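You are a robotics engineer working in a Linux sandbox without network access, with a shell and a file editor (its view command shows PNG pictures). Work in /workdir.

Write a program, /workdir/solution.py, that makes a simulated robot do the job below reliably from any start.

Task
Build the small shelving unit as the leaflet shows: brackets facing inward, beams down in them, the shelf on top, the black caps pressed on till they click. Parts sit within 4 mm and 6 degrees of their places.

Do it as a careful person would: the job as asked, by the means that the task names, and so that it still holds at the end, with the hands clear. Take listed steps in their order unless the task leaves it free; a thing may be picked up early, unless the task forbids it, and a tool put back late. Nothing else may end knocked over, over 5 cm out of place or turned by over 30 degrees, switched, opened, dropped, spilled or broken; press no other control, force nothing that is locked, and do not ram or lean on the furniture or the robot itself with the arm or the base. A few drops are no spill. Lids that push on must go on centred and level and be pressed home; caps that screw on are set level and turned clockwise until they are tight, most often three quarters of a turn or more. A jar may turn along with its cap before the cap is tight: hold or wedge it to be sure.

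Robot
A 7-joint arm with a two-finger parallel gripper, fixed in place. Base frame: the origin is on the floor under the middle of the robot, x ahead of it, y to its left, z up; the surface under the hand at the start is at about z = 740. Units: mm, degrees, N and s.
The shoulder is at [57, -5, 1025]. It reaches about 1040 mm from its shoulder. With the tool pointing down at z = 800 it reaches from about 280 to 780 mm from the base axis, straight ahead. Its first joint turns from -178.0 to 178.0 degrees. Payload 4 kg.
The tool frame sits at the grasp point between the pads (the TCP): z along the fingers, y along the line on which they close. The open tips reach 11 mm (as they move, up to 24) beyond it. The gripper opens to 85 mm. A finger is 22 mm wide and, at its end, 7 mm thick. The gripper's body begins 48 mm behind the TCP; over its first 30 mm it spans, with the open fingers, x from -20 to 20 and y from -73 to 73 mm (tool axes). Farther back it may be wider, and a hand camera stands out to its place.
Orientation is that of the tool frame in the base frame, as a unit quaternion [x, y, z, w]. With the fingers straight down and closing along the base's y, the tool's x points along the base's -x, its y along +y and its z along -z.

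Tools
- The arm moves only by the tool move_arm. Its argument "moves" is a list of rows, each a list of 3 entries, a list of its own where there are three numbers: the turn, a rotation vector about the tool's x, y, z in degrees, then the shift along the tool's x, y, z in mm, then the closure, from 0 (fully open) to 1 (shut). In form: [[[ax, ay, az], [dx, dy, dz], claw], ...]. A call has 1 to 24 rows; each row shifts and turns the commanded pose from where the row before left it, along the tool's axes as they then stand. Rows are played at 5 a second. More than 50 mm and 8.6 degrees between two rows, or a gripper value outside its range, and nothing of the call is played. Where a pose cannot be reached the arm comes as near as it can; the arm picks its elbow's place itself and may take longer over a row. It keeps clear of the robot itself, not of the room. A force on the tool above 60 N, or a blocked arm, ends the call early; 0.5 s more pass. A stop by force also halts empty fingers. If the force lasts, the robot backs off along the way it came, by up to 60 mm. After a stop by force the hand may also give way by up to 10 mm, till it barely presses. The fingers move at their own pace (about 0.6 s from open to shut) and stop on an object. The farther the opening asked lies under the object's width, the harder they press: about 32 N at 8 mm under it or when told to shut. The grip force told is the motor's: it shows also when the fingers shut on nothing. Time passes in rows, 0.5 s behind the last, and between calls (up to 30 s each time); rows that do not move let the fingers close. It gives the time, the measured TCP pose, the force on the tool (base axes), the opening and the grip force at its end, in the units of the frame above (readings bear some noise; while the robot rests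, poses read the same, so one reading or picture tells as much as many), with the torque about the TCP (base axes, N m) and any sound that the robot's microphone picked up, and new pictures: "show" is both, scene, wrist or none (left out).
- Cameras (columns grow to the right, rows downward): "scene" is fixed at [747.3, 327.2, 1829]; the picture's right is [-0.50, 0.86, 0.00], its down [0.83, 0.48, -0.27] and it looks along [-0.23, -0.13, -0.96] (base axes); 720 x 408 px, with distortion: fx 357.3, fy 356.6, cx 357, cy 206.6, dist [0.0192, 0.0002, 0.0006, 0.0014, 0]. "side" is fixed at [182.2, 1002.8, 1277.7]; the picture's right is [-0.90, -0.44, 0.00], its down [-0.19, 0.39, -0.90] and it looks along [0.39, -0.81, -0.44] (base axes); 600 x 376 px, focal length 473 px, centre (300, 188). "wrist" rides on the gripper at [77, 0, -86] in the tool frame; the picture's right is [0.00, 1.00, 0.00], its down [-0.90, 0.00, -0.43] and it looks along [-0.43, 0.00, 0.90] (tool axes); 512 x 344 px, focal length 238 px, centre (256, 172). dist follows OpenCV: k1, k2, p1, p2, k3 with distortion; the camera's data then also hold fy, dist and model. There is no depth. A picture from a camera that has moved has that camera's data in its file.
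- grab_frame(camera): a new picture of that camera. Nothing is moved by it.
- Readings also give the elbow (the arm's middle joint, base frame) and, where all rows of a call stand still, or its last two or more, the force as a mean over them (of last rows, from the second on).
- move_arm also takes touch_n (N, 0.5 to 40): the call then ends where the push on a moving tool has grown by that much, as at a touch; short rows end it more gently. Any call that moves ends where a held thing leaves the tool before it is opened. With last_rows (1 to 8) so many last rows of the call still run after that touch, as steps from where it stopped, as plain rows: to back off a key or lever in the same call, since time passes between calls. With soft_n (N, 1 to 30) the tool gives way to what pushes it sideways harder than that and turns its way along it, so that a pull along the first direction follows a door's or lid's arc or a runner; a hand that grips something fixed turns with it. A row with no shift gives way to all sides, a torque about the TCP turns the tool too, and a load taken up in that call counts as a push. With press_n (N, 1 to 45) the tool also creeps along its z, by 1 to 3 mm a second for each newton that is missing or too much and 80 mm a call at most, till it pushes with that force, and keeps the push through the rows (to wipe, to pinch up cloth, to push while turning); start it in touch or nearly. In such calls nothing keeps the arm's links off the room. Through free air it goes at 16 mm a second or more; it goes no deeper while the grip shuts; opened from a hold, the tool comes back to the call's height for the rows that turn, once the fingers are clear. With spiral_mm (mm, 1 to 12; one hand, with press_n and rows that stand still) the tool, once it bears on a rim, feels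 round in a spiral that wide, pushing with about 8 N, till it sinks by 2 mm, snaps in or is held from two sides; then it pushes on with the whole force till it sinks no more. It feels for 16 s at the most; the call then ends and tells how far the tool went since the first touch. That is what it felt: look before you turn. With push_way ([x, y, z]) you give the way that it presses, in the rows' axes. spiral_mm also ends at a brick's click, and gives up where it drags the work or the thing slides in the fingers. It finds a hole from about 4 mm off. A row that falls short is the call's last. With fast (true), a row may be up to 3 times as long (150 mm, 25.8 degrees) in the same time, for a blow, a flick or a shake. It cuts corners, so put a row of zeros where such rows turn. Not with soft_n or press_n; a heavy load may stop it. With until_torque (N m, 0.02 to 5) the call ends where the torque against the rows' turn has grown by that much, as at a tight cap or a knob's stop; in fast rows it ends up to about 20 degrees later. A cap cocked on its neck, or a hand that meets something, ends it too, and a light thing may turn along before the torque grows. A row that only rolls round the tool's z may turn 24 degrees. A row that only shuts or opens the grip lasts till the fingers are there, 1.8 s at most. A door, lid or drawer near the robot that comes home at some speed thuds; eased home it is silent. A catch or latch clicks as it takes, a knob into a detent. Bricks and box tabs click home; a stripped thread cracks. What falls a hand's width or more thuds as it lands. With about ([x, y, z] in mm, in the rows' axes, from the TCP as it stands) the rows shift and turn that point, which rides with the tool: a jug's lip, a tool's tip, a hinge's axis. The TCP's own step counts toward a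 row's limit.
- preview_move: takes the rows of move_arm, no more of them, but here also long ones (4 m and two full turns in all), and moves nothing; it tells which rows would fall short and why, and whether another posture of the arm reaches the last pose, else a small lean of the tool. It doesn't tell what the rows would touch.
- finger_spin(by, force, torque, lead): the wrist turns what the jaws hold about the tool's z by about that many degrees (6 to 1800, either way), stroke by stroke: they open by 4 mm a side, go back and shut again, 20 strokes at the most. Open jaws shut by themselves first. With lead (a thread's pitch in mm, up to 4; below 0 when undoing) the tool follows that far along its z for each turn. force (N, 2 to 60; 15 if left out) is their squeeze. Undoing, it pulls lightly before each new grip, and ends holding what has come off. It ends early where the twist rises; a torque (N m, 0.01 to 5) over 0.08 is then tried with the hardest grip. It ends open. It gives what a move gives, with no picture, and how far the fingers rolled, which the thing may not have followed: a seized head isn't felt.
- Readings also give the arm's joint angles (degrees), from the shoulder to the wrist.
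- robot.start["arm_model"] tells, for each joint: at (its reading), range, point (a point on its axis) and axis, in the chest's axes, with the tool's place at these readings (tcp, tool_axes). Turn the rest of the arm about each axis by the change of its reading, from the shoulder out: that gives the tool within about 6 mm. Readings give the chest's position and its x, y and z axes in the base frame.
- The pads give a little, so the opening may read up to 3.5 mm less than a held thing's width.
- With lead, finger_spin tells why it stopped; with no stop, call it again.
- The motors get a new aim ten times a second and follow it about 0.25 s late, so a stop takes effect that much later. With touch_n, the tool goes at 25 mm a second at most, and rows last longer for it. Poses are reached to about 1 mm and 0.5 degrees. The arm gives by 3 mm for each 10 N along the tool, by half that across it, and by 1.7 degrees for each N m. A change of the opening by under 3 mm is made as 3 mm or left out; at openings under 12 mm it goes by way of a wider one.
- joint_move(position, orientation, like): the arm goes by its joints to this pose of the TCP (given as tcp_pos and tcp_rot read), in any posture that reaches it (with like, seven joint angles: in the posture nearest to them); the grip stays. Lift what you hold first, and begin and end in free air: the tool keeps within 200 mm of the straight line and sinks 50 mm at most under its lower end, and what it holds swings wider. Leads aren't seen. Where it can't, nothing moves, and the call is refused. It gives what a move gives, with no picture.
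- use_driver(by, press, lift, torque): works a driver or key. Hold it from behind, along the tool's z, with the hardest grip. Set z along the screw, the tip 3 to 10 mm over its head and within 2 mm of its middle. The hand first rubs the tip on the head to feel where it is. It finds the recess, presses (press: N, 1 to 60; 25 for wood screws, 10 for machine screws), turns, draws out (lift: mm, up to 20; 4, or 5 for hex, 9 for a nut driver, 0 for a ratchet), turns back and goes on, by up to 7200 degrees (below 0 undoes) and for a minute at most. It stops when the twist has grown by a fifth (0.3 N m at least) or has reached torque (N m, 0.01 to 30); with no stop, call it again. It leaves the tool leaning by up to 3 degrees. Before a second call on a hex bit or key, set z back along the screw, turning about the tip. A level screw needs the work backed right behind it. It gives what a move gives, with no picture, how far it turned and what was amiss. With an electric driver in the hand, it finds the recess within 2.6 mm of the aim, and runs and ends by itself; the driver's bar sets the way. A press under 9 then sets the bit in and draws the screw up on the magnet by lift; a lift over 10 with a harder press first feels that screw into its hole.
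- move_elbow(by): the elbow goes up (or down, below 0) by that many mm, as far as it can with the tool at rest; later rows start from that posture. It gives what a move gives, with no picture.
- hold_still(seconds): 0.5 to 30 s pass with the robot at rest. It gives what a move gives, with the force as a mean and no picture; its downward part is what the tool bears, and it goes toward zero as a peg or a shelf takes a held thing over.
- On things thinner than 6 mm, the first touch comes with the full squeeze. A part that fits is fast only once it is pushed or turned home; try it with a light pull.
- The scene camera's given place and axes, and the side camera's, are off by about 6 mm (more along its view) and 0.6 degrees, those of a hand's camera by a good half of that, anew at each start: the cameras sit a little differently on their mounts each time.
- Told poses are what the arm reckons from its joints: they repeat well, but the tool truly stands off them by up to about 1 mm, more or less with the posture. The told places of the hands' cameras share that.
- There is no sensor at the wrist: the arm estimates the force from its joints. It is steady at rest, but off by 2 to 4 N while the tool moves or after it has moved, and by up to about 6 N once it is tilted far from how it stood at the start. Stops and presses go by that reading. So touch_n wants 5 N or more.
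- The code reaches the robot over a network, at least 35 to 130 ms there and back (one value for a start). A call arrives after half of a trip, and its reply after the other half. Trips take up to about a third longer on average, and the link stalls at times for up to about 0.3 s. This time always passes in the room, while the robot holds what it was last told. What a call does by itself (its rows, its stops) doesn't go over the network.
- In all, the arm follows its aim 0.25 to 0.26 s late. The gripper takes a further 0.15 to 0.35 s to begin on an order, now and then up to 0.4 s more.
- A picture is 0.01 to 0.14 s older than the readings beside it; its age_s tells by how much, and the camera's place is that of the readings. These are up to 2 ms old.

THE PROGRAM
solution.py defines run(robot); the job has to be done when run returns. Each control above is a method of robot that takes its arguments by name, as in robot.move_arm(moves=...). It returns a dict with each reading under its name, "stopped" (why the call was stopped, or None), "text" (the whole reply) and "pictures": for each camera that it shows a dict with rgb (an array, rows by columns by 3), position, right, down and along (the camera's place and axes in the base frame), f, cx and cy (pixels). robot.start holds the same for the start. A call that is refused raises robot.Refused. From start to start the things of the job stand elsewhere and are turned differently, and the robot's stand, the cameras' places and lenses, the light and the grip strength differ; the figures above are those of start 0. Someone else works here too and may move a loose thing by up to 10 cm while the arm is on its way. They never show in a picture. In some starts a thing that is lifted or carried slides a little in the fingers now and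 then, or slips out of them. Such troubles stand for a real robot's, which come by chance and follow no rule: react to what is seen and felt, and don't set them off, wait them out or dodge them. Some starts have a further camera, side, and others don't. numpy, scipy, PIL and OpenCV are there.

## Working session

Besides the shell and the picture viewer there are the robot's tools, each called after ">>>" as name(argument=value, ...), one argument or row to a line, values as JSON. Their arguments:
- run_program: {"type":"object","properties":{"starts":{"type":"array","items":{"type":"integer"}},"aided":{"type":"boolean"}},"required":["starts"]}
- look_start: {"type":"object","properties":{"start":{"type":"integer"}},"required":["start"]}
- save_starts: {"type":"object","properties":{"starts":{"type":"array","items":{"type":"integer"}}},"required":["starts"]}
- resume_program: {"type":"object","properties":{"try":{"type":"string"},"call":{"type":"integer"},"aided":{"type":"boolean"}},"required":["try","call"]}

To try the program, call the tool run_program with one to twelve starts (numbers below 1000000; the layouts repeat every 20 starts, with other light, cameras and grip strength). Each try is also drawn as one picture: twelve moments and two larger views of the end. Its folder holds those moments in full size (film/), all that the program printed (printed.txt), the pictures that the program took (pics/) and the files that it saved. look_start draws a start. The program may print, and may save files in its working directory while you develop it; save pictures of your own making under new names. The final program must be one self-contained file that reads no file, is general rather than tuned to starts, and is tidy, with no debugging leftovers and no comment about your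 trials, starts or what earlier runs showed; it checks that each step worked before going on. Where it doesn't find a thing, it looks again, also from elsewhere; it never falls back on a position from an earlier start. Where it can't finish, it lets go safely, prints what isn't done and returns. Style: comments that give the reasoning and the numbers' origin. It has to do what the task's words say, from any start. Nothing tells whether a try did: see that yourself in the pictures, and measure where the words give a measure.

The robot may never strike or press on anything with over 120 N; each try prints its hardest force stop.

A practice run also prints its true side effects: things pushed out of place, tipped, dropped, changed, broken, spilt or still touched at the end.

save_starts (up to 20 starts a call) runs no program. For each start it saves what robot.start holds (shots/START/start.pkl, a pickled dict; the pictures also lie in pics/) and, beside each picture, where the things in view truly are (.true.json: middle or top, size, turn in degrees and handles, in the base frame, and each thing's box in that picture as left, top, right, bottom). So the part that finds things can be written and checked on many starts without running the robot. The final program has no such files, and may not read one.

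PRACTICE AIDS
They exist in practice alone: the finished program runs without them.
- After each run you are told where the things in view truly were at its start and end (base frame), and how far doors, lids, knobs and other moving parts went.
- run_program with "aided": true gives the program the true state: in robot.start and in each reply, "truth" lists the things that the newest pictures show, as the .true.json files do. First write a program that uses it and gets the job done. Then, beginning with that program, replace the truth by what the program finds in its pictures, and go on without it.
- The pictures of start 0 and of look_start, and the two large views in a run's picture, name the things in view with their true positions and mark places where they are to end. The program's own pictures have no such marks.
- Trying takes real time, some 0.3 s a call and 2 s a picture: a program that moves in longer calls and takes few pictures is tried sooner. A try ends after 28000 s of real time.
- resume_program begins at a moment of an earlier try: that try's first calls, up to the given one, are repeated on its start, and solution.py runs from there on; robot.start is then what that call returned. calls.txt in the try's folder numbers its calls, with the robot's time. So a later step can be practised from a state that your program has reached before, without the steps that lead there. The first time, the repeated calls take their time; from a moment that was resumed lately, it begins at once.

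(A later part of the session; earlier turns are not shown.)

```bash
cd /workdir && wc src/* && cat src/10_geometry* src/20_arm*
```

```text
   279   1801  12948 src/10_geometry.py
   213   1428  10984 src/20_arm.py
   292   2120  17166 src/30_sight.py
   200   1360  11358 src/40_pilot.py
   177   1295   9883 src/50_search.py
   311   2556  19551 src/60_plan.py
   247   1764  14342 src/70_lookout.py
   281   1653  14366 src/80_work.py
  2000  13977 110598 total
"""Builds the small shelving unit: posts, long beams, short beams, shelf, caps (the leaflet's order).

Every part is modelled as a few boxes.  Its pose is found by fitting the model's edges to pictures of
the wrist camera, which is first calibrated on the unit's base.  A planner picks a grip that is free of
collisions and within reach both where the part lies and where it belongs; if there is none, the part
is turned over in steps and set down in between.  Parts go in under force guard and are checked by eye
afterwards.  Whatever has moved, slid or fallen is looked for anew.

Units are mm, degrees and N.  A pose is a 4 x 4 matrix in the robot's base frame.
"""
import collections
import contextlib
import functools
import itertools
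import math
import types

import cv2
import numpy as np
from scipy import ndimage
from scipy.spatial import KDTree
from scipy.spatial.transform import Rotation

X, Y, Z = np.eye(3)


class Trouble(Exception):
    """A step did not work out; the caller looks again and tries anew."""


# ---------------------------------------------------------------- poses

def pose(place=(0, 0, 0), axes=np.eye(3)):
    result = np.eye(4)
    result[:3, :3], result[:3, 3] = axes, place
    return result


def spin(vector):
    """Rotation matrix of a rotation vector in degrees."""
    return cv2.Rodrigues(np.radians(np.asarray(vector, float)))[0]


def spin_vector(axes):
    return Rotation.from_matrix(axes).as_rotvec(degrees=True)


def turned(vector, place=(0, 0, 0)):
    return pose(place, spin(vector))


def inverse(frame):
    return pose(-frame[:3, :3].T @ frame[:3, 3], frame[:3, :3].T)


def apply(frame, points):
    """Points given in a frame (or in each of a stack of frames), in the frame's parent."""
    points = np.asarray(points, float)
    shift = frame[..., :3, 3] if points.ndim == 1 else frame[..., None, :3, 3]
    return points @ np.swapaxes(frame[..., :3, :3], -1, -2) + shift


def shifted(frame, by):
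    return pose(by) @ frame


def twist(step):
    """The small motion [shift, rotation vector] as a pose."""
    return turned(step[3:], step[:3])


def difference(start, end):
    """The motion from one pose to another as [shift, rotation vector], in the first one's axes."""
    step = inverse(start) @ end
    return np.r_[step[:3, 3], spin_vector(step[:3, :3])]


def apart(first, second):
    """Distance and angle between two poses."""
    step = difference(first, second)
    return np.linalg.norm(step[:3]), np.linalg.norm(step[3:])


def unit(vectors):
    return vectors / np.maximum(np.linalg.norm(vectors, axis=-1, keepdims=True), 1e-9)


def lean(direction):
    """Angle between a unit vector and straight up."""
    return np.degrees(np.arccos(np.clip(direction[..., 2], -1, 1)))


def heading(direction):
    return math.degrees(math.atan2(direction[1], direction[0]))


def wrapped(angle):
    return (angle + 180) % 360 - 180


def tool_axes(yaw, tilt=0):
    """Fingers down with the camera's side toward yaw; a tilt above 0 leans the fingertips to that side."""
    return spin(yaw * Z) @ np.diag([1., -1, -1]) @ spin(tilt * Y)


# ---------------------------------------------------------------- the kit

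def block(x, y, half_x, half_y, bottom, top):
    return [[x - half_x, y - half_y, bottom], [x + half_x, y + half_y, top]]


def tube(x, y, outer, inner, bottom, top):
    """The four walls of a square tube."""
    middle, half = (outer + inner) / 2, (outer - inner) / 2
    return [wall for side in (-middle, middle) for wall in (block(x + side, y, half, outer, bottom, top),
                                                            block(x, y + side, outer, half, bottom, top))]


def corners(box):
    return np.array(list(itertools.product(*np.transpose(box))))


class Shape:
    """A union of boxes, with points every `spacing` mm along its convex edges.
    The edges are chamfered by `bevel` mm, those of thin boxes by a fifth of their thickness."""

    def __init__(self, boxes, spacing, bevel=1.2):
        self.boxes = np.array(boxes, float)
        self.corners = np.concatenate([corners(box) for box in self.boxes])
        samples, bevels = [], []
        for box, (i, j, k) in itertools.product(self.boxes, [(0, 1, 2), (1, 2, 0), (2, 0, 1)]):
            count = int((box[1, i] - box[0, i]) / spacing)
            for side_j, side_k, n in itertools.product((0, 1), (0, 1), range(count)):
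                point = np.zeros(3)
                point[[i, j, k]] = np.interp(n + .5, [0, count], box[:, i]), box[side_j, j], box[side_k, k]
                samples.append([point, np.eye(3)[i], np.eye(3)[j] * (2 * side_j - 1), np.eye(3)[k] * (2 * side_k - 1)])
                bevels.append(min(bevel, min(box[1] - box[0]) / 5))
        samples = np.array(samples)
        # Where boxes join there is no edge: around a true one, three of the four quarters are empty.
        convex = np.ones(len(samples), bool)
        for a, b in ((.1, .1), (.1, -.1), (-.1, .1)):
            probes = (samples[:, 0] + a * samples[:, 2] + b * samples[:, 3])[:, None]
            convex &= ~((probes > self.boxes[:, 0]) & (probes < self.boxes[:, 1])).all(2).any(1)
        self.points, self.tangents, self.normals = samples[convex, 0], samples[convex, 1], samples[convex, 2:]
        self.bevels = np.array(bevels)[convex]

    def skin(self):
        """Points for testing contact: those on the edges, and a grid of 10 mm over the boxes."""
        grids = [itertools.product(*(np.linspace(low, high, 2 + int((high - low) / 10)) for low, high in box.T))
                 for box in self.boxes]
        return np.r_[self.points, list(itertools.chain(*grids))]

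    def inward(self):
        """For each point of the skin, the way toward the middle of its box, by 3 mm at most along each axis."""
        middles = self.boxes.mean(1)
        owners = (abs(self.skin[:, None] - middles) - (self.boxes[:, 1] - middles)).max(2).argmin(1)
        return np.clip(middles[owners] - self.skin, -3, 3)


class Solids:
    """The boxes of several things, placed in the room."""

    def __init__(self, things):
        rows = [(thing.pose[:3, :3], apply(thing.pose, box.mean(0)), (box[1] - box[0]) / 2, thing)
                for thing in things for box in thing.shape.boxes]
        self.axes, self.middles, self.halves = (np.array([row[n] for row in rows]) for n in range(3))
        self.things, self.owners = things, [row[3] for row in rows]

    def _near(self, low, high):
        reach = np.einsum('nij,nj->ni', np.abs(self.axes), self.halves)
        return np.flatnonzero(((self.middles + reach > low) & (self.middles - reach < high)).all(1))

    def clearance(self, centres, radii, enough=30.):
        """Least gap between the boxes and a set of balls (or each of a stack of sets), up to `enough`."""
        gaps = np.full(centres.shape[:-1], enough)
        flat = centres.reshape(-1, 3)
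        spread = np.max(radii) + enough
        for n in self._near(flat.min(0) - spread, flat.max(0) + spread):
            outside = np.abs((centres - self.middles[n]) @ self.axes[n]) - self.halves[n]
            beyond = np.maximum(outside, 0)
            distance = np.sqrt(np.einsum('...i,...i', beyond, beyond))
            gaps = np.minimum(gaps, np.where(distance > 0, distance, -1.) - radii)
        return gaps.min(-1)

    def contacts(self, points, within):
        """The points that are in a box or within that far of one: (their numbers, ways out, depths)."""
        found = [(np.zeros(0, int), np.zeros((0, 3)), np.zeros(0))]
        for n in self._near(points.min(0) - within, points.max(0) + within):
            local = (points - self.middles[n]) @ self.axes[n]
            outside = np.abs(local) - self.halves[n]
            near = np.flatnonzero(np.sort(outside)[:, 1:].clip(0) @ [1e3, 1] < within)
            axis = outside[near].argmax(1)
            found.append((near, self.axes[n].T[axis] * np.sign(local[near, axis])[:, None], -outside[near, axis]))
        return [np.concatenate(column) for column in zip(*found)]

    def entry(self, n, origin, rays, shrink=0.):
        """Multiples of the rays at which they enter box n; infinite where they miss it."""
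        start, local = (origin - self.middles[n]) @ self.axes[n], rays @ self.axes[n]
        local = np.where(np.abs(local) < 1e-9, 1e-9, local)
        half = np.sign(local) * (self.halves[n] - shrink)
        first, last = ((-half - start) / local).max(-1), ((half - start) / local).min(-1)
        return np.where((first < last) & (first > 0), first, np.inf)

    def travel(self, points, way):
        """How far a set of points (or each of a stack of sets) can go that way before one of them meets a box."""
        ends = points.reshape(-1, 3) + np.array([0 * way, 1000 * way])[:, None]
        near = self._near(ends.min((0, 1)), ends.max((0, 1)))
        return np.min([np.full(points.shape[:-1], np.inf)] + [self.entry(n, points, way) for n in near], 0).min(-1)

    def hide(self, eye, points):
        """Which of the points lie behind a box.  The boxes shrink a little, so as not to hide their own edges."""
        hidden = np.zeros(len(points), bool)
        if len(points):
            for n in self._near(np.minimum(points.min(0), eye), np.maximum(points.max(0), eye)):
                hidden |= self.entry(n, eye, points - eye, shrink=.4) < 1
        return hidden


class Thing:
    """Something in the room.  Its tint is the colour class by which it is told from its surroundings."""

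    def __init__(self, name, shape, at, tint=None):
        self.name, self.shape, self.pose, self.tint = name, shape, at, tint

    def at(self, other_pose):
        return Thing(self.name, self.shape, other_pose, self.tint)


# The kit's dimensions, as measured in close-ups.  The base and the board have their origin in the middle
# of the face where they meet, x pointing away from the robot and y to its left.
TABLE_HEIGHT = 740.
BOARD_THICKNESS, PLATE_THICKNESS, SOCKET_TOP = 9., 8., 34.
SOCKET_X, SOCKET_Y = 62., 110.
POST_LENGTH, POST_WIDTH = 160., 18.
BRACKET_FLOOR = 104.  # over the post's foot
BEAM_WIDTH, BEAM_HEIGHT = 12., 22.
CAP_WIDTH, CAP_HEIGHT = 25., 16.
CORNERS = [(1, 1), (-1, 1), (1, -1), (-1, -1)]
HOLDERS = [(95., -190. - 56 * n) for n in range(4)]

SOCKET = Shape(tube(0, 0, 13.3, 10.3, PLATE_THICKNESS, SOCKET_TOP), 2, .7)
BASE = Shape([block(0, 0, 78, 126, 0, PLATE_THICKNESS)]
             + [wall + [x * SOCKET_X, y * SOCKET_Y, 0] for x, y in CORNERS for wall in SOCKET.boxes], 3, .7)
BOARD = Shape([block(0, 0, 140, 400, -BOARD_THICKNESS, 0)], 8, .7)
# What is fixed on the board, all of it black: post holders, rails for the shelf, clips for the beams.
FIXTURES = Shape([wall for x, y in HOLDERS for wall in tube(x, y, 13.6, 9.6, 0, 14)]
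                 + [block(50, 270 + side * 60, 55, 6, 0, 14) for side in (-1, 1)]
                 + [block(x + side * 9.4, -275 + end * reach, 2.1, 7, 0, 6)
                    for x, reach in ((25, 60.3), (-21.6, 60.3), (-68, 31.5), (-114.4, 31.5))
                    for side in (-1, 1) for end in (-1, 1)], 4)
KIT = Shape(np.r_[BASE.boxes, BOARD.boxes, FIXTURES.boxes], 3, .7)
LABEL = Shape([block(-127.5, 0, 10, 78, 0, .2)], 50)  # white, and of about a post's size
# The table ends 85 mm before the board and 180 mm to its left.
TABLE = Shape([block(170, -35, 395, 615, -40, -BOARD_THICKNESS)], 200)
# Room that the hand stays out of: the wall to the right, and the leaflet, which stands behind the
# board's left half and leans back by a little over half its height.
KEEP_OUT = Shape([block(0, -740, 900, 100, -100, 900)]
                 + [block(457 + .55 * z, 290, 300, 280, z - 10, z + 20) for z in range(0, 270, 30)], 200)

# A post has its origin in its middle, z up, and its brackets (a floor and two cheeks) toward x and y.
_BRACKET = [[[9, -9, 20], [20, 9, 24]], [[9, 7.2, 24], [20, 9, 40]], [[9, -9, 24], [20, -7.2, 40]]]
POST = Shape([block(0, 0, 9, 9, -80, 80)] + _BRACKET + [np.array(box)[:, [1, 0, 2]] for box in _BRACKET], 2.5)
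# Beams lie along their x and stand on a narrow face.
LONG_BEAM = Shape([block(0, 0, 100.5, 6, -11, 11)], 2.5, 1.5)
SHORT_BEAM = Shape([block(0, 0, 52.5, 6, -11, 11)], 2, 1.5)
# The shelf's origin is in the middle of its plate's underside; it has a fin on top and two lips below.
SHELF = Shape([block(0, 0, 71, 100, 0, 3), block(0, 0, 49.5, 3, 3, 31)]
              + [block(side * 70, 0, 1, 100, -5, 0) for side in (-1, 1)], 4)
# A cap is open toward its -z.
CAP = Shape([block(0, 0, 12.5, 12.5, -8, 8)], 1.5, 1.4)
CAP.skin = CAP.skin[abs(CAP.skin[:, :2]).max(1) > 12]  # only its walls count, since a post fits inside
PARTS = {part.name: part for part in (
    Thing('post', POST, np.eye(4), 'grey'), Thing('long beam', LONG_BEAM, np.eye(4), 'orange'),
    Thing('short beam', SHORT_BEAM, np.eye(4), 'blue'), Thing('shelf', SHELF, np.eye(4), 'steel'),
    Thing('cap', CAP, np.eye(4), 'black'))}


# ---------------------------------------------------------------- the hand's shape

FULL_OPENING = 85.
CAMERA_PLACE = np.array([77., 0, -86])


def tip_reach(width):
    """How far the fingertips stand beyond the TCP: they swing on 57 mm links, from 11 mm (open) to 24."""
    return 24 - 53 * (1 - math.sqrt(1 - ((width / 2 - 5) / 57) ** 2))


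def hand_balls(width):
    """Balls that fill the hand at this opening, in the tool frame: (centres, radii)."""
    tip, inner = tip_reach(width), width / 2
    finger = [(x, inner + 3.5, tip - back, 3.5) for x in (-7.5, -2.5, 2.5, 7.5) for back in (3.5, 9, 16, 24, 33)]
    finger += [(x, inner + y, tip - .3, .3) for x in (-10.7, 10.7) for y in (.3, 6.7)]
    finger += [(0, inner + 8, tip - back, 6) for back in (22, 32)]
    finger += [(x, inner + y, tip - 49, 12) for x in (-7, 7) for y in (13, 23)]
    finger += [(x, (inner + 84) / 2, (tip - 127) / 2, 13) for x in (-4, 4)]
    finger += [(0, 22, -72, 23), (0, 47, -74, 21)]
    body = [(0, 0, -72, 24), (0, 0, -100, 40), (0, 0, -130, 42)] + [(0, 0, z, 50) for z in range(-170, -340, -40)]
    cameras = [(82, 0, -97, 30), (50, 0, -115, 22)] + [(57, y, -152, 24) for y in (-28, 0, 28)]
    plug = [(-45, y, z, 19) for y in (-5, 5) for z in (-97, -116)]
    balls = np.array(finger + [(x, -y, z, r) for x, y, z, r in finger] + body + cameras + plug, float)
    return balls[:, :3], balls[:, 3]


def hand_hulls(width):
    """Point sets in the tool frame whose outlines cover the hand in the wrist camera's picture."""
    tip, inner = tip_reach(width), width / 2
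    pad = corners([[-11, inner, tip - 38], [11, inner + 7.5, tip]])
    rib = corners([[-8, inner + 4, tip - 40], [8, inner + 15, tip - 12]])
    knuckle = corners([[-20, inner + 1, tip - 56], [20, inner + 18, tip - 36]])
    joint = corners([[-15, inner + 12, tip - 58], [15, inner + 34, tip - 41]])
    finger = [pad, rib, np.r_[rib[:2] * [-1, 1, 1], rib[6:], joint],
              np.r_[knuckle, corners([[-20, 6, -80], [20, 20, -70]])],
              np.r_[joint, corners([[-15, 40, -85], [15, 70, -58]])]]
    return finger + [hull * [1, -1, 1] for hull in finger] + [corners([[-20, -40, -80], [20, 40, -47]])]


# ---------------------------------------------------------------- the arm

class Kinematics:
    """The arm as a ball shoulder, an elbow and a ball wrist.  That is true to about 2 degrees a joint,
    which is enough to tell beforehand whether a pose or a path is within reach."""

    AXES = (Z, Y, -Z, Y, -Z, Y, -Z)
    # The elbow stays clear of stretched, where forces read badly; the upper arm hardly leans back, as
    # the scene camera's pole stands behind the robot.
    OWN_LIMITS = {1: (-30, 126), 3: (8, 145)}

    def __init__(self, start):
        model = start['arm_model']
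        points = np.array(model['point']) + start['chest position']
        tcp = np.array(model['tcp']) + start['chest position']
        self.shoulder = np.r_[points[0, :2], points[1, 2]]
        self.upper, self.fore, self.hand = np.linalg.norm(np.diff([*points[1::2], tcp], axis=0), axis=1)
        self.limits = np.array([self.OWN_LIMITS.get(n, limits) for n, limits in enumerate(model['range'])], float)

    def forward(self, joints):
        """The tool's pose and the Jacobian (mm and radians) at these joint angles."""
        axes, place, lines = np.eye(3), self.shoulder, []
        for axis, angle, link in zip(self.AXES, joints, (0, self.upper, 0, self.fore, 0, self.hand, 0)):
            lines.append((place, axes @ axis))
            axes = axes @ spin(axis * angle)
            place = place + axes[:, 2] * link
        points, directions = np.swapaxes(lines, 0, 1)
        return pose(place, axes * [-1, -1, 1]), np.c_[np.cross(directions, place - points), directions].T

    def wrist(self, tools):
        return tools[..., :3, 3] - self.hand * tools[..., :3, 2] - self.shoulder

    def postures(self, tools, swivel):
        """Joint angles for a stack of tool poses, with the elbow swung by `swivel` from its highest place."""
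        wrist = self.wrist(tools)
        span = np.linalg.norm(wrist, axis=1, keepdims=True)
        along = wrist / span
        side = unit(np.cross(Z, along))
        out = math.cos(math.radians(swivel)) * np.cross(along, side) + math.sin(math.radians(swivel)) * side
        cosine = np.clip((span ** 2 + self.upper ** 2 - self.fore ** 2) / (2 * span * self.upper), -1, 1)
        upper = cosine * along + np.sqrt(1 - cosine ** 2) * out
        fore = unit(wrist - self.upper * upper)
        hinge = np.cross(out, along)
        shoulder_axis = unit(np.cross(Z, upper))
        shoulder_axis *= np.sign((shoulder_axis * side).sum(1, keepdims=True))
        wrist_axis = unit(np.cross(fore, tools[:, :3, 2]))

        def angle(first, second, about):
            return np.degrees(np.arctan2((np.cross(first, second) * about).sum(-1), (first * second).sum(-1)))

        return np.stack([angle(Y, shoulder_axis, Z), angle(Z, upper, shoulder_axis),
                         angle(shoulder_axis, hinge, -upper), angle(upper, fore, hinge),
                         angle(hinge, wrist_axis, -fore), angle(fore, tools[:, :3, 2], wrist_axis),
                         angle(wrist_axis, -tools[:, :3, 1], -tools[:, :3, 2])], axis=1)

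    def margin(self, joints):
        """Degrees left to the nearest limit.  The wrist must not straighten either: it would flip there."""
        left = np.minimum(joints - self.limits[:, 0], self.limits[:, 1] - joints).min(-1)
        return np.minimum(left, joints[..., 5] - 8)

    def ease(self, tools):
        """The margin at each of these poses with the elbow at its best, less a little for swinging it."""
        return np.max([self.margin(self.postures(tools, swivel)) - abs(swivel) / 12
                       for swivel in (0, -20, 20, -40, 40)], axis=0)

    def track(self, joints, path):
        """Follows a path with the least joint motion, as the robot does: (last joint angles, least margin)."""
        joints, least = np.array(joints, float), np.inf
        for target in path:
            for _ in range(3):
                now, jacobian = self.forward(joints)
                error = np.r_[target[:3, 3] - now[:3, 3], np.radians(spin_vector(target[:3, :3] @ now[:3, :3].T))]
                joints += np.degrees(jacobian.T @ np.linalg.solve(jacobian @ jacobian.T + 1e-4 * np.eye(6), error))
            # If the last of three corrections was still over a mm or half a degree, the pose is out of reach.
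            least = min(least, self.margin(joints) if (abs(error) < [1, 1, 1, .01, .01, .01]).all() else -20)
            if least < -10:
                break
        return joints, least


def line(start, end, step=45., turn=8.):
    """Poses on the straight way from start (left out) to end, at most `step` mm and `turn` degrees apart."""
    motion = difference(start, end)
    count = max(1, math.ceil(np.linalg.norm(motion[:3]) / step), math.ceil(np.linalg.norm(motion[3:]) / turn))
    return [start @ twist(motion * n / count) for n in range(1, count + 1)]


class Arm:
    """The robot's controls in terms of poses.  Rows are relative to the commanded pose, so that is kept as `aim`."""

    def __init__(self, robot):
        self.robot, self.reading = robot, robot.start
        self.aim, self.clicks = self.pose, 0
        self.closure = float(np.clip(1 - self.width / FULL_OPENING, 0, 1))

    @property
    def pose(self):
        return pose(self.reading['tcp_pos'], Rotation.from_quat(self.reading['tcp_rot']).as_matrix())

    @property
    def joints(self):
        return np.array(self.reading['joint angles'])

    @property
    def width(self):
        return self.reading['gripper_width']

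    @property
    def force(self):
        return np.array(self.reading['wrist_force'])

    def _play(self, steps, **options):
        rows = [[step[3:].tolist(), step[:3].tolist(), self.closure] for step in steps]
        self.reading = self.robot.move_arm(moves=rows, **options)
        self.clicks += any(sound in str(self.reading.get('heard')) for sound in ('snap', 'click'))
        if self.reading['stopped']:
            self.aim = self.pose
        return self.reading['stopped']

    def follow(self, path, touch=None, pressing=False):
        """Moves through the poses and tells whether a touch of that many N ended the move.
        Any other stop is trouble, and so is falling short, unless the tool is meant to press on something."""
        path = [step for start, end in zip([self.aim] + path, path) for step in line(start, end, 49, 8.4)]
        for first in range(0, len(path), 24):
            part = path[first:first + 24]
            steps = [difference(start, end) for start, end in zip([self.aim] + part, part)]
            part, self.aim = [self.aim] + part, part[-1]
            stopped = self._play(steps, **({'touch_n': touch} if touch else {}))
            if stopped and touch and 'as much as was asked' in stopped:
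                # A touch leaves the commanded pose on the path, as far along as the tool got.
                passed = [at for start, end in zip(part, part[1:]) for at in line(start, end, .25, .25)]
                self.aim = min(passed, key=lambda at, now=self.pose: abs(at - now)[:3].sum(0) @ [20, 20, 20, 1])
                return True
            if stopped:
                raise Trouble(stopped.split(';')[0])
            distance, angle = apart(self.aim, self.pose)
            if not (pressing or touch) and (distance > 6 or angle > 3):
                self.aim = self.pose
                raise Trouble('the arm fell short')
        return False

    def move(self, *goals, step=45., **options):
        return self.follow([at for start, end in zip((self.aim,) + goals, goals) for at in line(start, end, step)],
                           **options)

    def swing(self, goal, joints):
        """Goes to a pose by the joints, which sets the posture.  Tells whether the robot found a way there."""
        try:
            self.reading = self.robot.joint_move(position=goal[:3, 3].tolist(), like=joints.tolist(),
                                                 orientation=Rotation.from_matrix(goal[:3, :3]).as_quat().tolist())
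        except self.robot.Refused:
            return False
        self.aim = goal
        if self.reading['stopped'] or apart(goal, self.pose)[0] > 6:
            self.aim = self.pose
            raise Trouble((self.reading['stopped'] or 'the arm fell short').split(';')[0])
        return True

    def rest(self, rows=2):
        stopped = self._play([np.zeros(6)] * rows)
        if stopped:
            raise Trouble(stopped.split(';')[0])

    def set_opening(self, width):
        """Lets the fingers go to this opening during the next move."""
        self.closure = float(np.clip(1 - width / FULL_OPENING, 0, 1))

    def fingers(self, width):
        """Drives the fingers to this opening (0 is the hardest grip) and waits for them."""
        self.set_opening(width)
        self.rest(3)
```

```bash
cd /workdir && cat src/40_pilot*
```

```text
# ---------------------------------------------------------------- the bench and the ways over it

class Bench:
    """What is known to be on the table."""

    def __init__(self, board_pose):
        self.lay_out(board_pose)

    def lay_out(self, board_pose):
        """Starts over with the kit as it is delivered: nothing built, and posts to be expected in their holders."""
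        self.base, self.board = Thing('base', BASE, board_pose, 'steel'), Thing('board', BOARD, board_pose)
        self.table, self.keep_out = Thing('table', TABLE, board_pose), Thing('wall', KEEP_OUT, board_pose)
        self.loose = [PARTS['post'].at(board_pose @ turned(-90 * Z, (x, y, POST_LENGTH / 2))) for x, y in HOLDERS]
        self.built = {}  # by their place

    def forget(self, part):
        self.loose = [other for other in self.loose if other is not part]
        self.built = {place: other for place, other in self.built.items() if other is not part}

    def furniture(self):
        return [self.table, self.board, Thing('fixtures', FIXTURES, self.board.pose, 'black'), self.base]

    def things(self, *without):
        return [thing for thing in self.furniture() + list(self.built.values()) + self.loose if thing not in without]

    def solids(self, *without):
        return Solids(self.things(*without))

    def obstacles(self, *without):
        return Solids(self.things(*without) + [self.keep_out])


class NoWay(Trouble):
    """No way to a pose was found; the hand is still in free air."""


def dense(path):
    """A path as a stack of poses, close enough together for nothing to slip through between them."""
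    return np.array(path[:1] + [step for start, end in zip(path, path[1:]) for step in line(start, end, 12, 4)])


class Pilot:
    """Takes the hand, with what it holds, from one pose in free air to another, and to viewpoints."""

    BERTH = 18.  # kept from all things on the way: room for errors of some mm and for a part that slides
    SWING_BERTH = 30.  # in a move by the joints; that may also sink 50 mm under the way that is expected

    def __init__(self, robot, bench):
        self.robot, self.bench = robot, bench
        self.arm, self.kinematics = Arm(robot), Kinematics(robot.start)
        self.camera = Camera(robot.start['pictures']['wrist'], self.arm.pose)
        self.held = None  # the part in the hand, with its pose in the tool frame as last seen
        self.grasp = None  # that pose as the pads hold it, free of the errors of any one picture

    def clearance(self, tools, obstacles, enough=BERTH, opening=0.):
        centres, radii = hand_balls(max(self.arm.width, FULL_OPENING * (1 - self.arm.closure), opening))
        if self.held:
            points = apply(self.held.pose, np.r_[self.held.shape.corners, self.held.shape.skin[::5]])
            centres, radii = np.r_[centres, points], np.r_[radii, np.zeros(len(points))]
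        return obstacles.clearance(apply(tools, centres), radii, enough)

    def _rise(self, tool, joints, obstacles):
        """Yields the steps of a way up, as (pose, joint angles), for as long as it is free.  It is straight, except
        where the joints run out or things are near: there the tool steps aside, backs off, comes upright or rolls."""
        kinematics, least = self.kinematics, -np.inf
        for _ in range(24):
            back, spare = -tool[:3, 2], min(kinematics.margin(joints) - .3, 4)
            least = max(least, min(self.clearance(tool, obstacles) - 2, 3))
            upright = spin(unit(np.cross(back, Z)) * min(lean(back), 8))
            turns = [np.eye(3), upright, spin(8 * back) @ upright, spin(-8 * back) @ upright]
            shifts = [30 * Z + 20 * aside for aside in (0 * X, X, -X, Y, -Y)] + [30 * back, 3 * Z]
            options = []
            for shift, turn in itertools.product(shifts, turns):
                at = pose(tool[:3, 3] + shift, turn @ tool[:3, :3])
                after, margin = kinematics.track(joints, [at])
                room = self.clearance(dense([tool, at]), obstacles, self.SWING_BERTH + 5)
                if margin > spare and room.min() > least:
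                    want = (self.SWING_BERTH + 5 - room[-1]) / 2 + max(20 - margin, 0) / 2 + (30 - shift[2]) / 4
                    options.append((want + bool(options), at, after))  # the first one is the plainest
                    if not want:
                        break
            if not options:
                return
            _, tool, joints = min(options, key=lambda option: option[0])
            yield tool, joints

    def rise(self, height):
        way = []
        for tool, _ in self._rise(self.arm.aim, self.arm.joints, self.bench.obstacles()):
            if tool[2, 3] > height + 30:
                break
            way.append(tool)
        self.arm.follow(way)

    def _postures(self, path):
        """(Least joint margin along a path, joint angles at its start) for some places of the elbow, best first."""
        options = []
        for swivel in (0, -20, 20, -40, 40):
            joints = self.kinematics.postures(path[0][None], swivel)[0]
            options.append((min(self.kinematics.track(joints, path)[1], 20) - abs(swivel) / 12, joints))
        return sorted(options, key=lambda option: -option[0])

    def _crossings(self, goal, joints, obstacles):
        """Yields the ways up from where the hand is and from the goal, from low to high."""
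        ways = [(self.arm.aim, self.arm.joints)], [(goal, joints)]
        rises = [self._rise(*way[0], obstacles) for way in ways]
        yield ways
        for height in np.arange(max(self.arm.aim[2, 3], goal[2, 3]) - 15, TABLE_HEIGHT + 480, 30):
            for way, rise in zip(ways, rises):
                while way[-1][0][2, 3] < height and (step := next(rise, None)):
                    way.append(step)
            yield ways

    def _swing_over(self, up, down, first, last, obstacles):
        """Rises, crosses by the joints and comes down, if there is a free way for that.  Tells whether there was."""
        stops = np.linspace(first, last, 31)
        swept = np.array([self.kinematics.forward(joints)[0] for joints in stops[:-1]] + down[:1])
        if self.clearance(np.r_[swept, shifted(swept, -30 * Z)], obstacles, self.SWING_BERTH).min() < self.SWING_BERTH:
            return False
        self.arm.follow(up[1:])
        # The robot may refuse a long swing, so that is split; a leg that it still refuses is played as rows.
        leg = 30 // (1 + int(abs(last - first).max() / 125))
        for end in range(leg, 31, leg):
            if not self.arm.swing(swept[end], stops[end]):
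                self.arm.follow(list(swept[end - leg + 1:end + 1]))
        self.arm.follow(down[1:])
        return True

    def _cross(self, goal, then=()):
        """Goes to the goal by the lowest free way, arriving in a posture that allows the poses that follow.
        Tells whether there was such a way."""
        arm, kinematics, obstacles = self.arm, self.kinematics, self.bench.obstacles()
        onward = [goal] + [step for first, second in zip([goal, *then], then) for step in line(first, second)]
        spare = min(kinematics.margin(arm.joints) - 1, 4)
        for best, joints in self._postures(onward)[:3]:
            for ups, downs in self._crossings(goal, joints, obstacles) if best > -2 else ():
                up, down = [tool for tool, _ in ups], [tool for tool, _ in downs[::-1]]
                if self.clearance(dense([up[-1], down[0]]), obstacles).min() >= self.BERTH:
                    path = up[1:] + line(up[-1], down[0]) + down[1:]
                    arrival, margin = kinematics.track(arm.joints, path)
                    # The present posture is kept if it is nearly as good as the best, and its elbow stays up.
                    if margin > spare and kinematics.track(arrival, onward)[1] > np.clip(best - 3, 0, 10) \
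                            and abs(arrival[2]) < 50:
                        arm.follow(path)
                        return True
                if kinematics.track(downs[-1][1], down + onward)[1] > min(best, 4) - 2 \
                        and self._swing_over(up, down, ups[-1][1], downs[-1][1], obstacles):
                    return True
        return False

    def go(self, goal, then=()):
        """Crosses to the goal; out of a tight spot, by way of an easy pose high over the table."""
        if self._cross(goal, then):
            return
        outward = heading(self.arm.aim[:3, 3])
        aloft = spin(outward * Z) @ [520, 0, TABLE_HEIGHT + 400]
        stops = sorted((pose(aloft, tool_axes(outward + yaw)) for yaw in (0, 90, -90)),
                       key=lambda stop: apart(self.arm.aim, stop)[1])
        if not (any(self._cross(stop) for stop in stops) and self._cross(goal, then)):
            raise NoWay('no free way')

    def picture(self):
        self.arm.rest()  # the picture is older than its pose, so the arm must have settled
        return View(self.camera, self.robot.grab_frame(camera='wrist')['pictures']['wrist'], self.arm.width)

    def look(self, points, distance, earlier=(), without=(), floor=0., yaws=range(-150, 151, 30), facing=Z):
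        """A picture of these points from about that far and from the side they are `facing`, where most of them
        show and no earlier view stood.  The hand stays over `floor`; `without` holds the things looked at."""
        camera, middle = self.camera, points.mean(0)
        # The middle goes where the picture is free of the fingers: 37 px over its centre.
        sight_line = camera.mount[:3, :3] @ unit(camera.ray(camera.centre - [0, 37]))
        options = list(itertools.product(yaws, range(-15, 46, 15) if facing is Z else range(-45, 76, 15),
                                         (1, 1.25, 1.6, 2)))
        axes = np.array([tool_axes(heading(middle) + yaw, tilt) for yaw, tilt, _ in options])
        scales, directions = np.array(options)[:, 2], axes @ sight_line
        eyes = middle - directions * distance * scales[:, None]
        tools = np.array([pose(eye - turn @ camera.mount[:3, 3], turn) for eye, turn in zip(eyes, axes)])
        usable = (self.kinematics.ease(tools) > 8) & (tools[:, 2, 3] > floor) \
            & (self.clearance(tools, self.bench.obstacles(), 30., FULL_OPENING) >= 30)
        novelty = .05 + ramp(-directions @ facing, .2, .75)
        for view in earlier:  # views 35 degrees apart tell depth well enough
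            angles = np.degrees(np.arccos(np.clip(directions @ unit(middle - view.eye[:3, 3]), -1, 1)))
            novelty *= .15 + .85 * ramp(angles, 0, 35)
        solids, sight, scores = self.bench.solids(*without), camera.open_sight(FULL_OPENING), np.zeros(len(tools))
        for n in np.flatnonzero(usable):
            shown = camera.free(sight, camera.project(apply(inverse(tools[n] @ camera.mount), points)))
            shown &= ~solids.hide(eyes[n], points)
            way, turn = apart(self.arm.aim, tools[n])
            scores[n] = shown.mean() * novelty[n] / scales[n] / (1 + way / 3000 + turn / 900)
        for n in np.argsort(-scores)[:6]:
            if scores[n] > 0:
                try:
                    self.go(tools[n])
                    self.arm.set_opening(FULL_OPENING)
                    return self.picture()
                except NoWay:
                    pass
        raise NoWay('no viewpoint')
```

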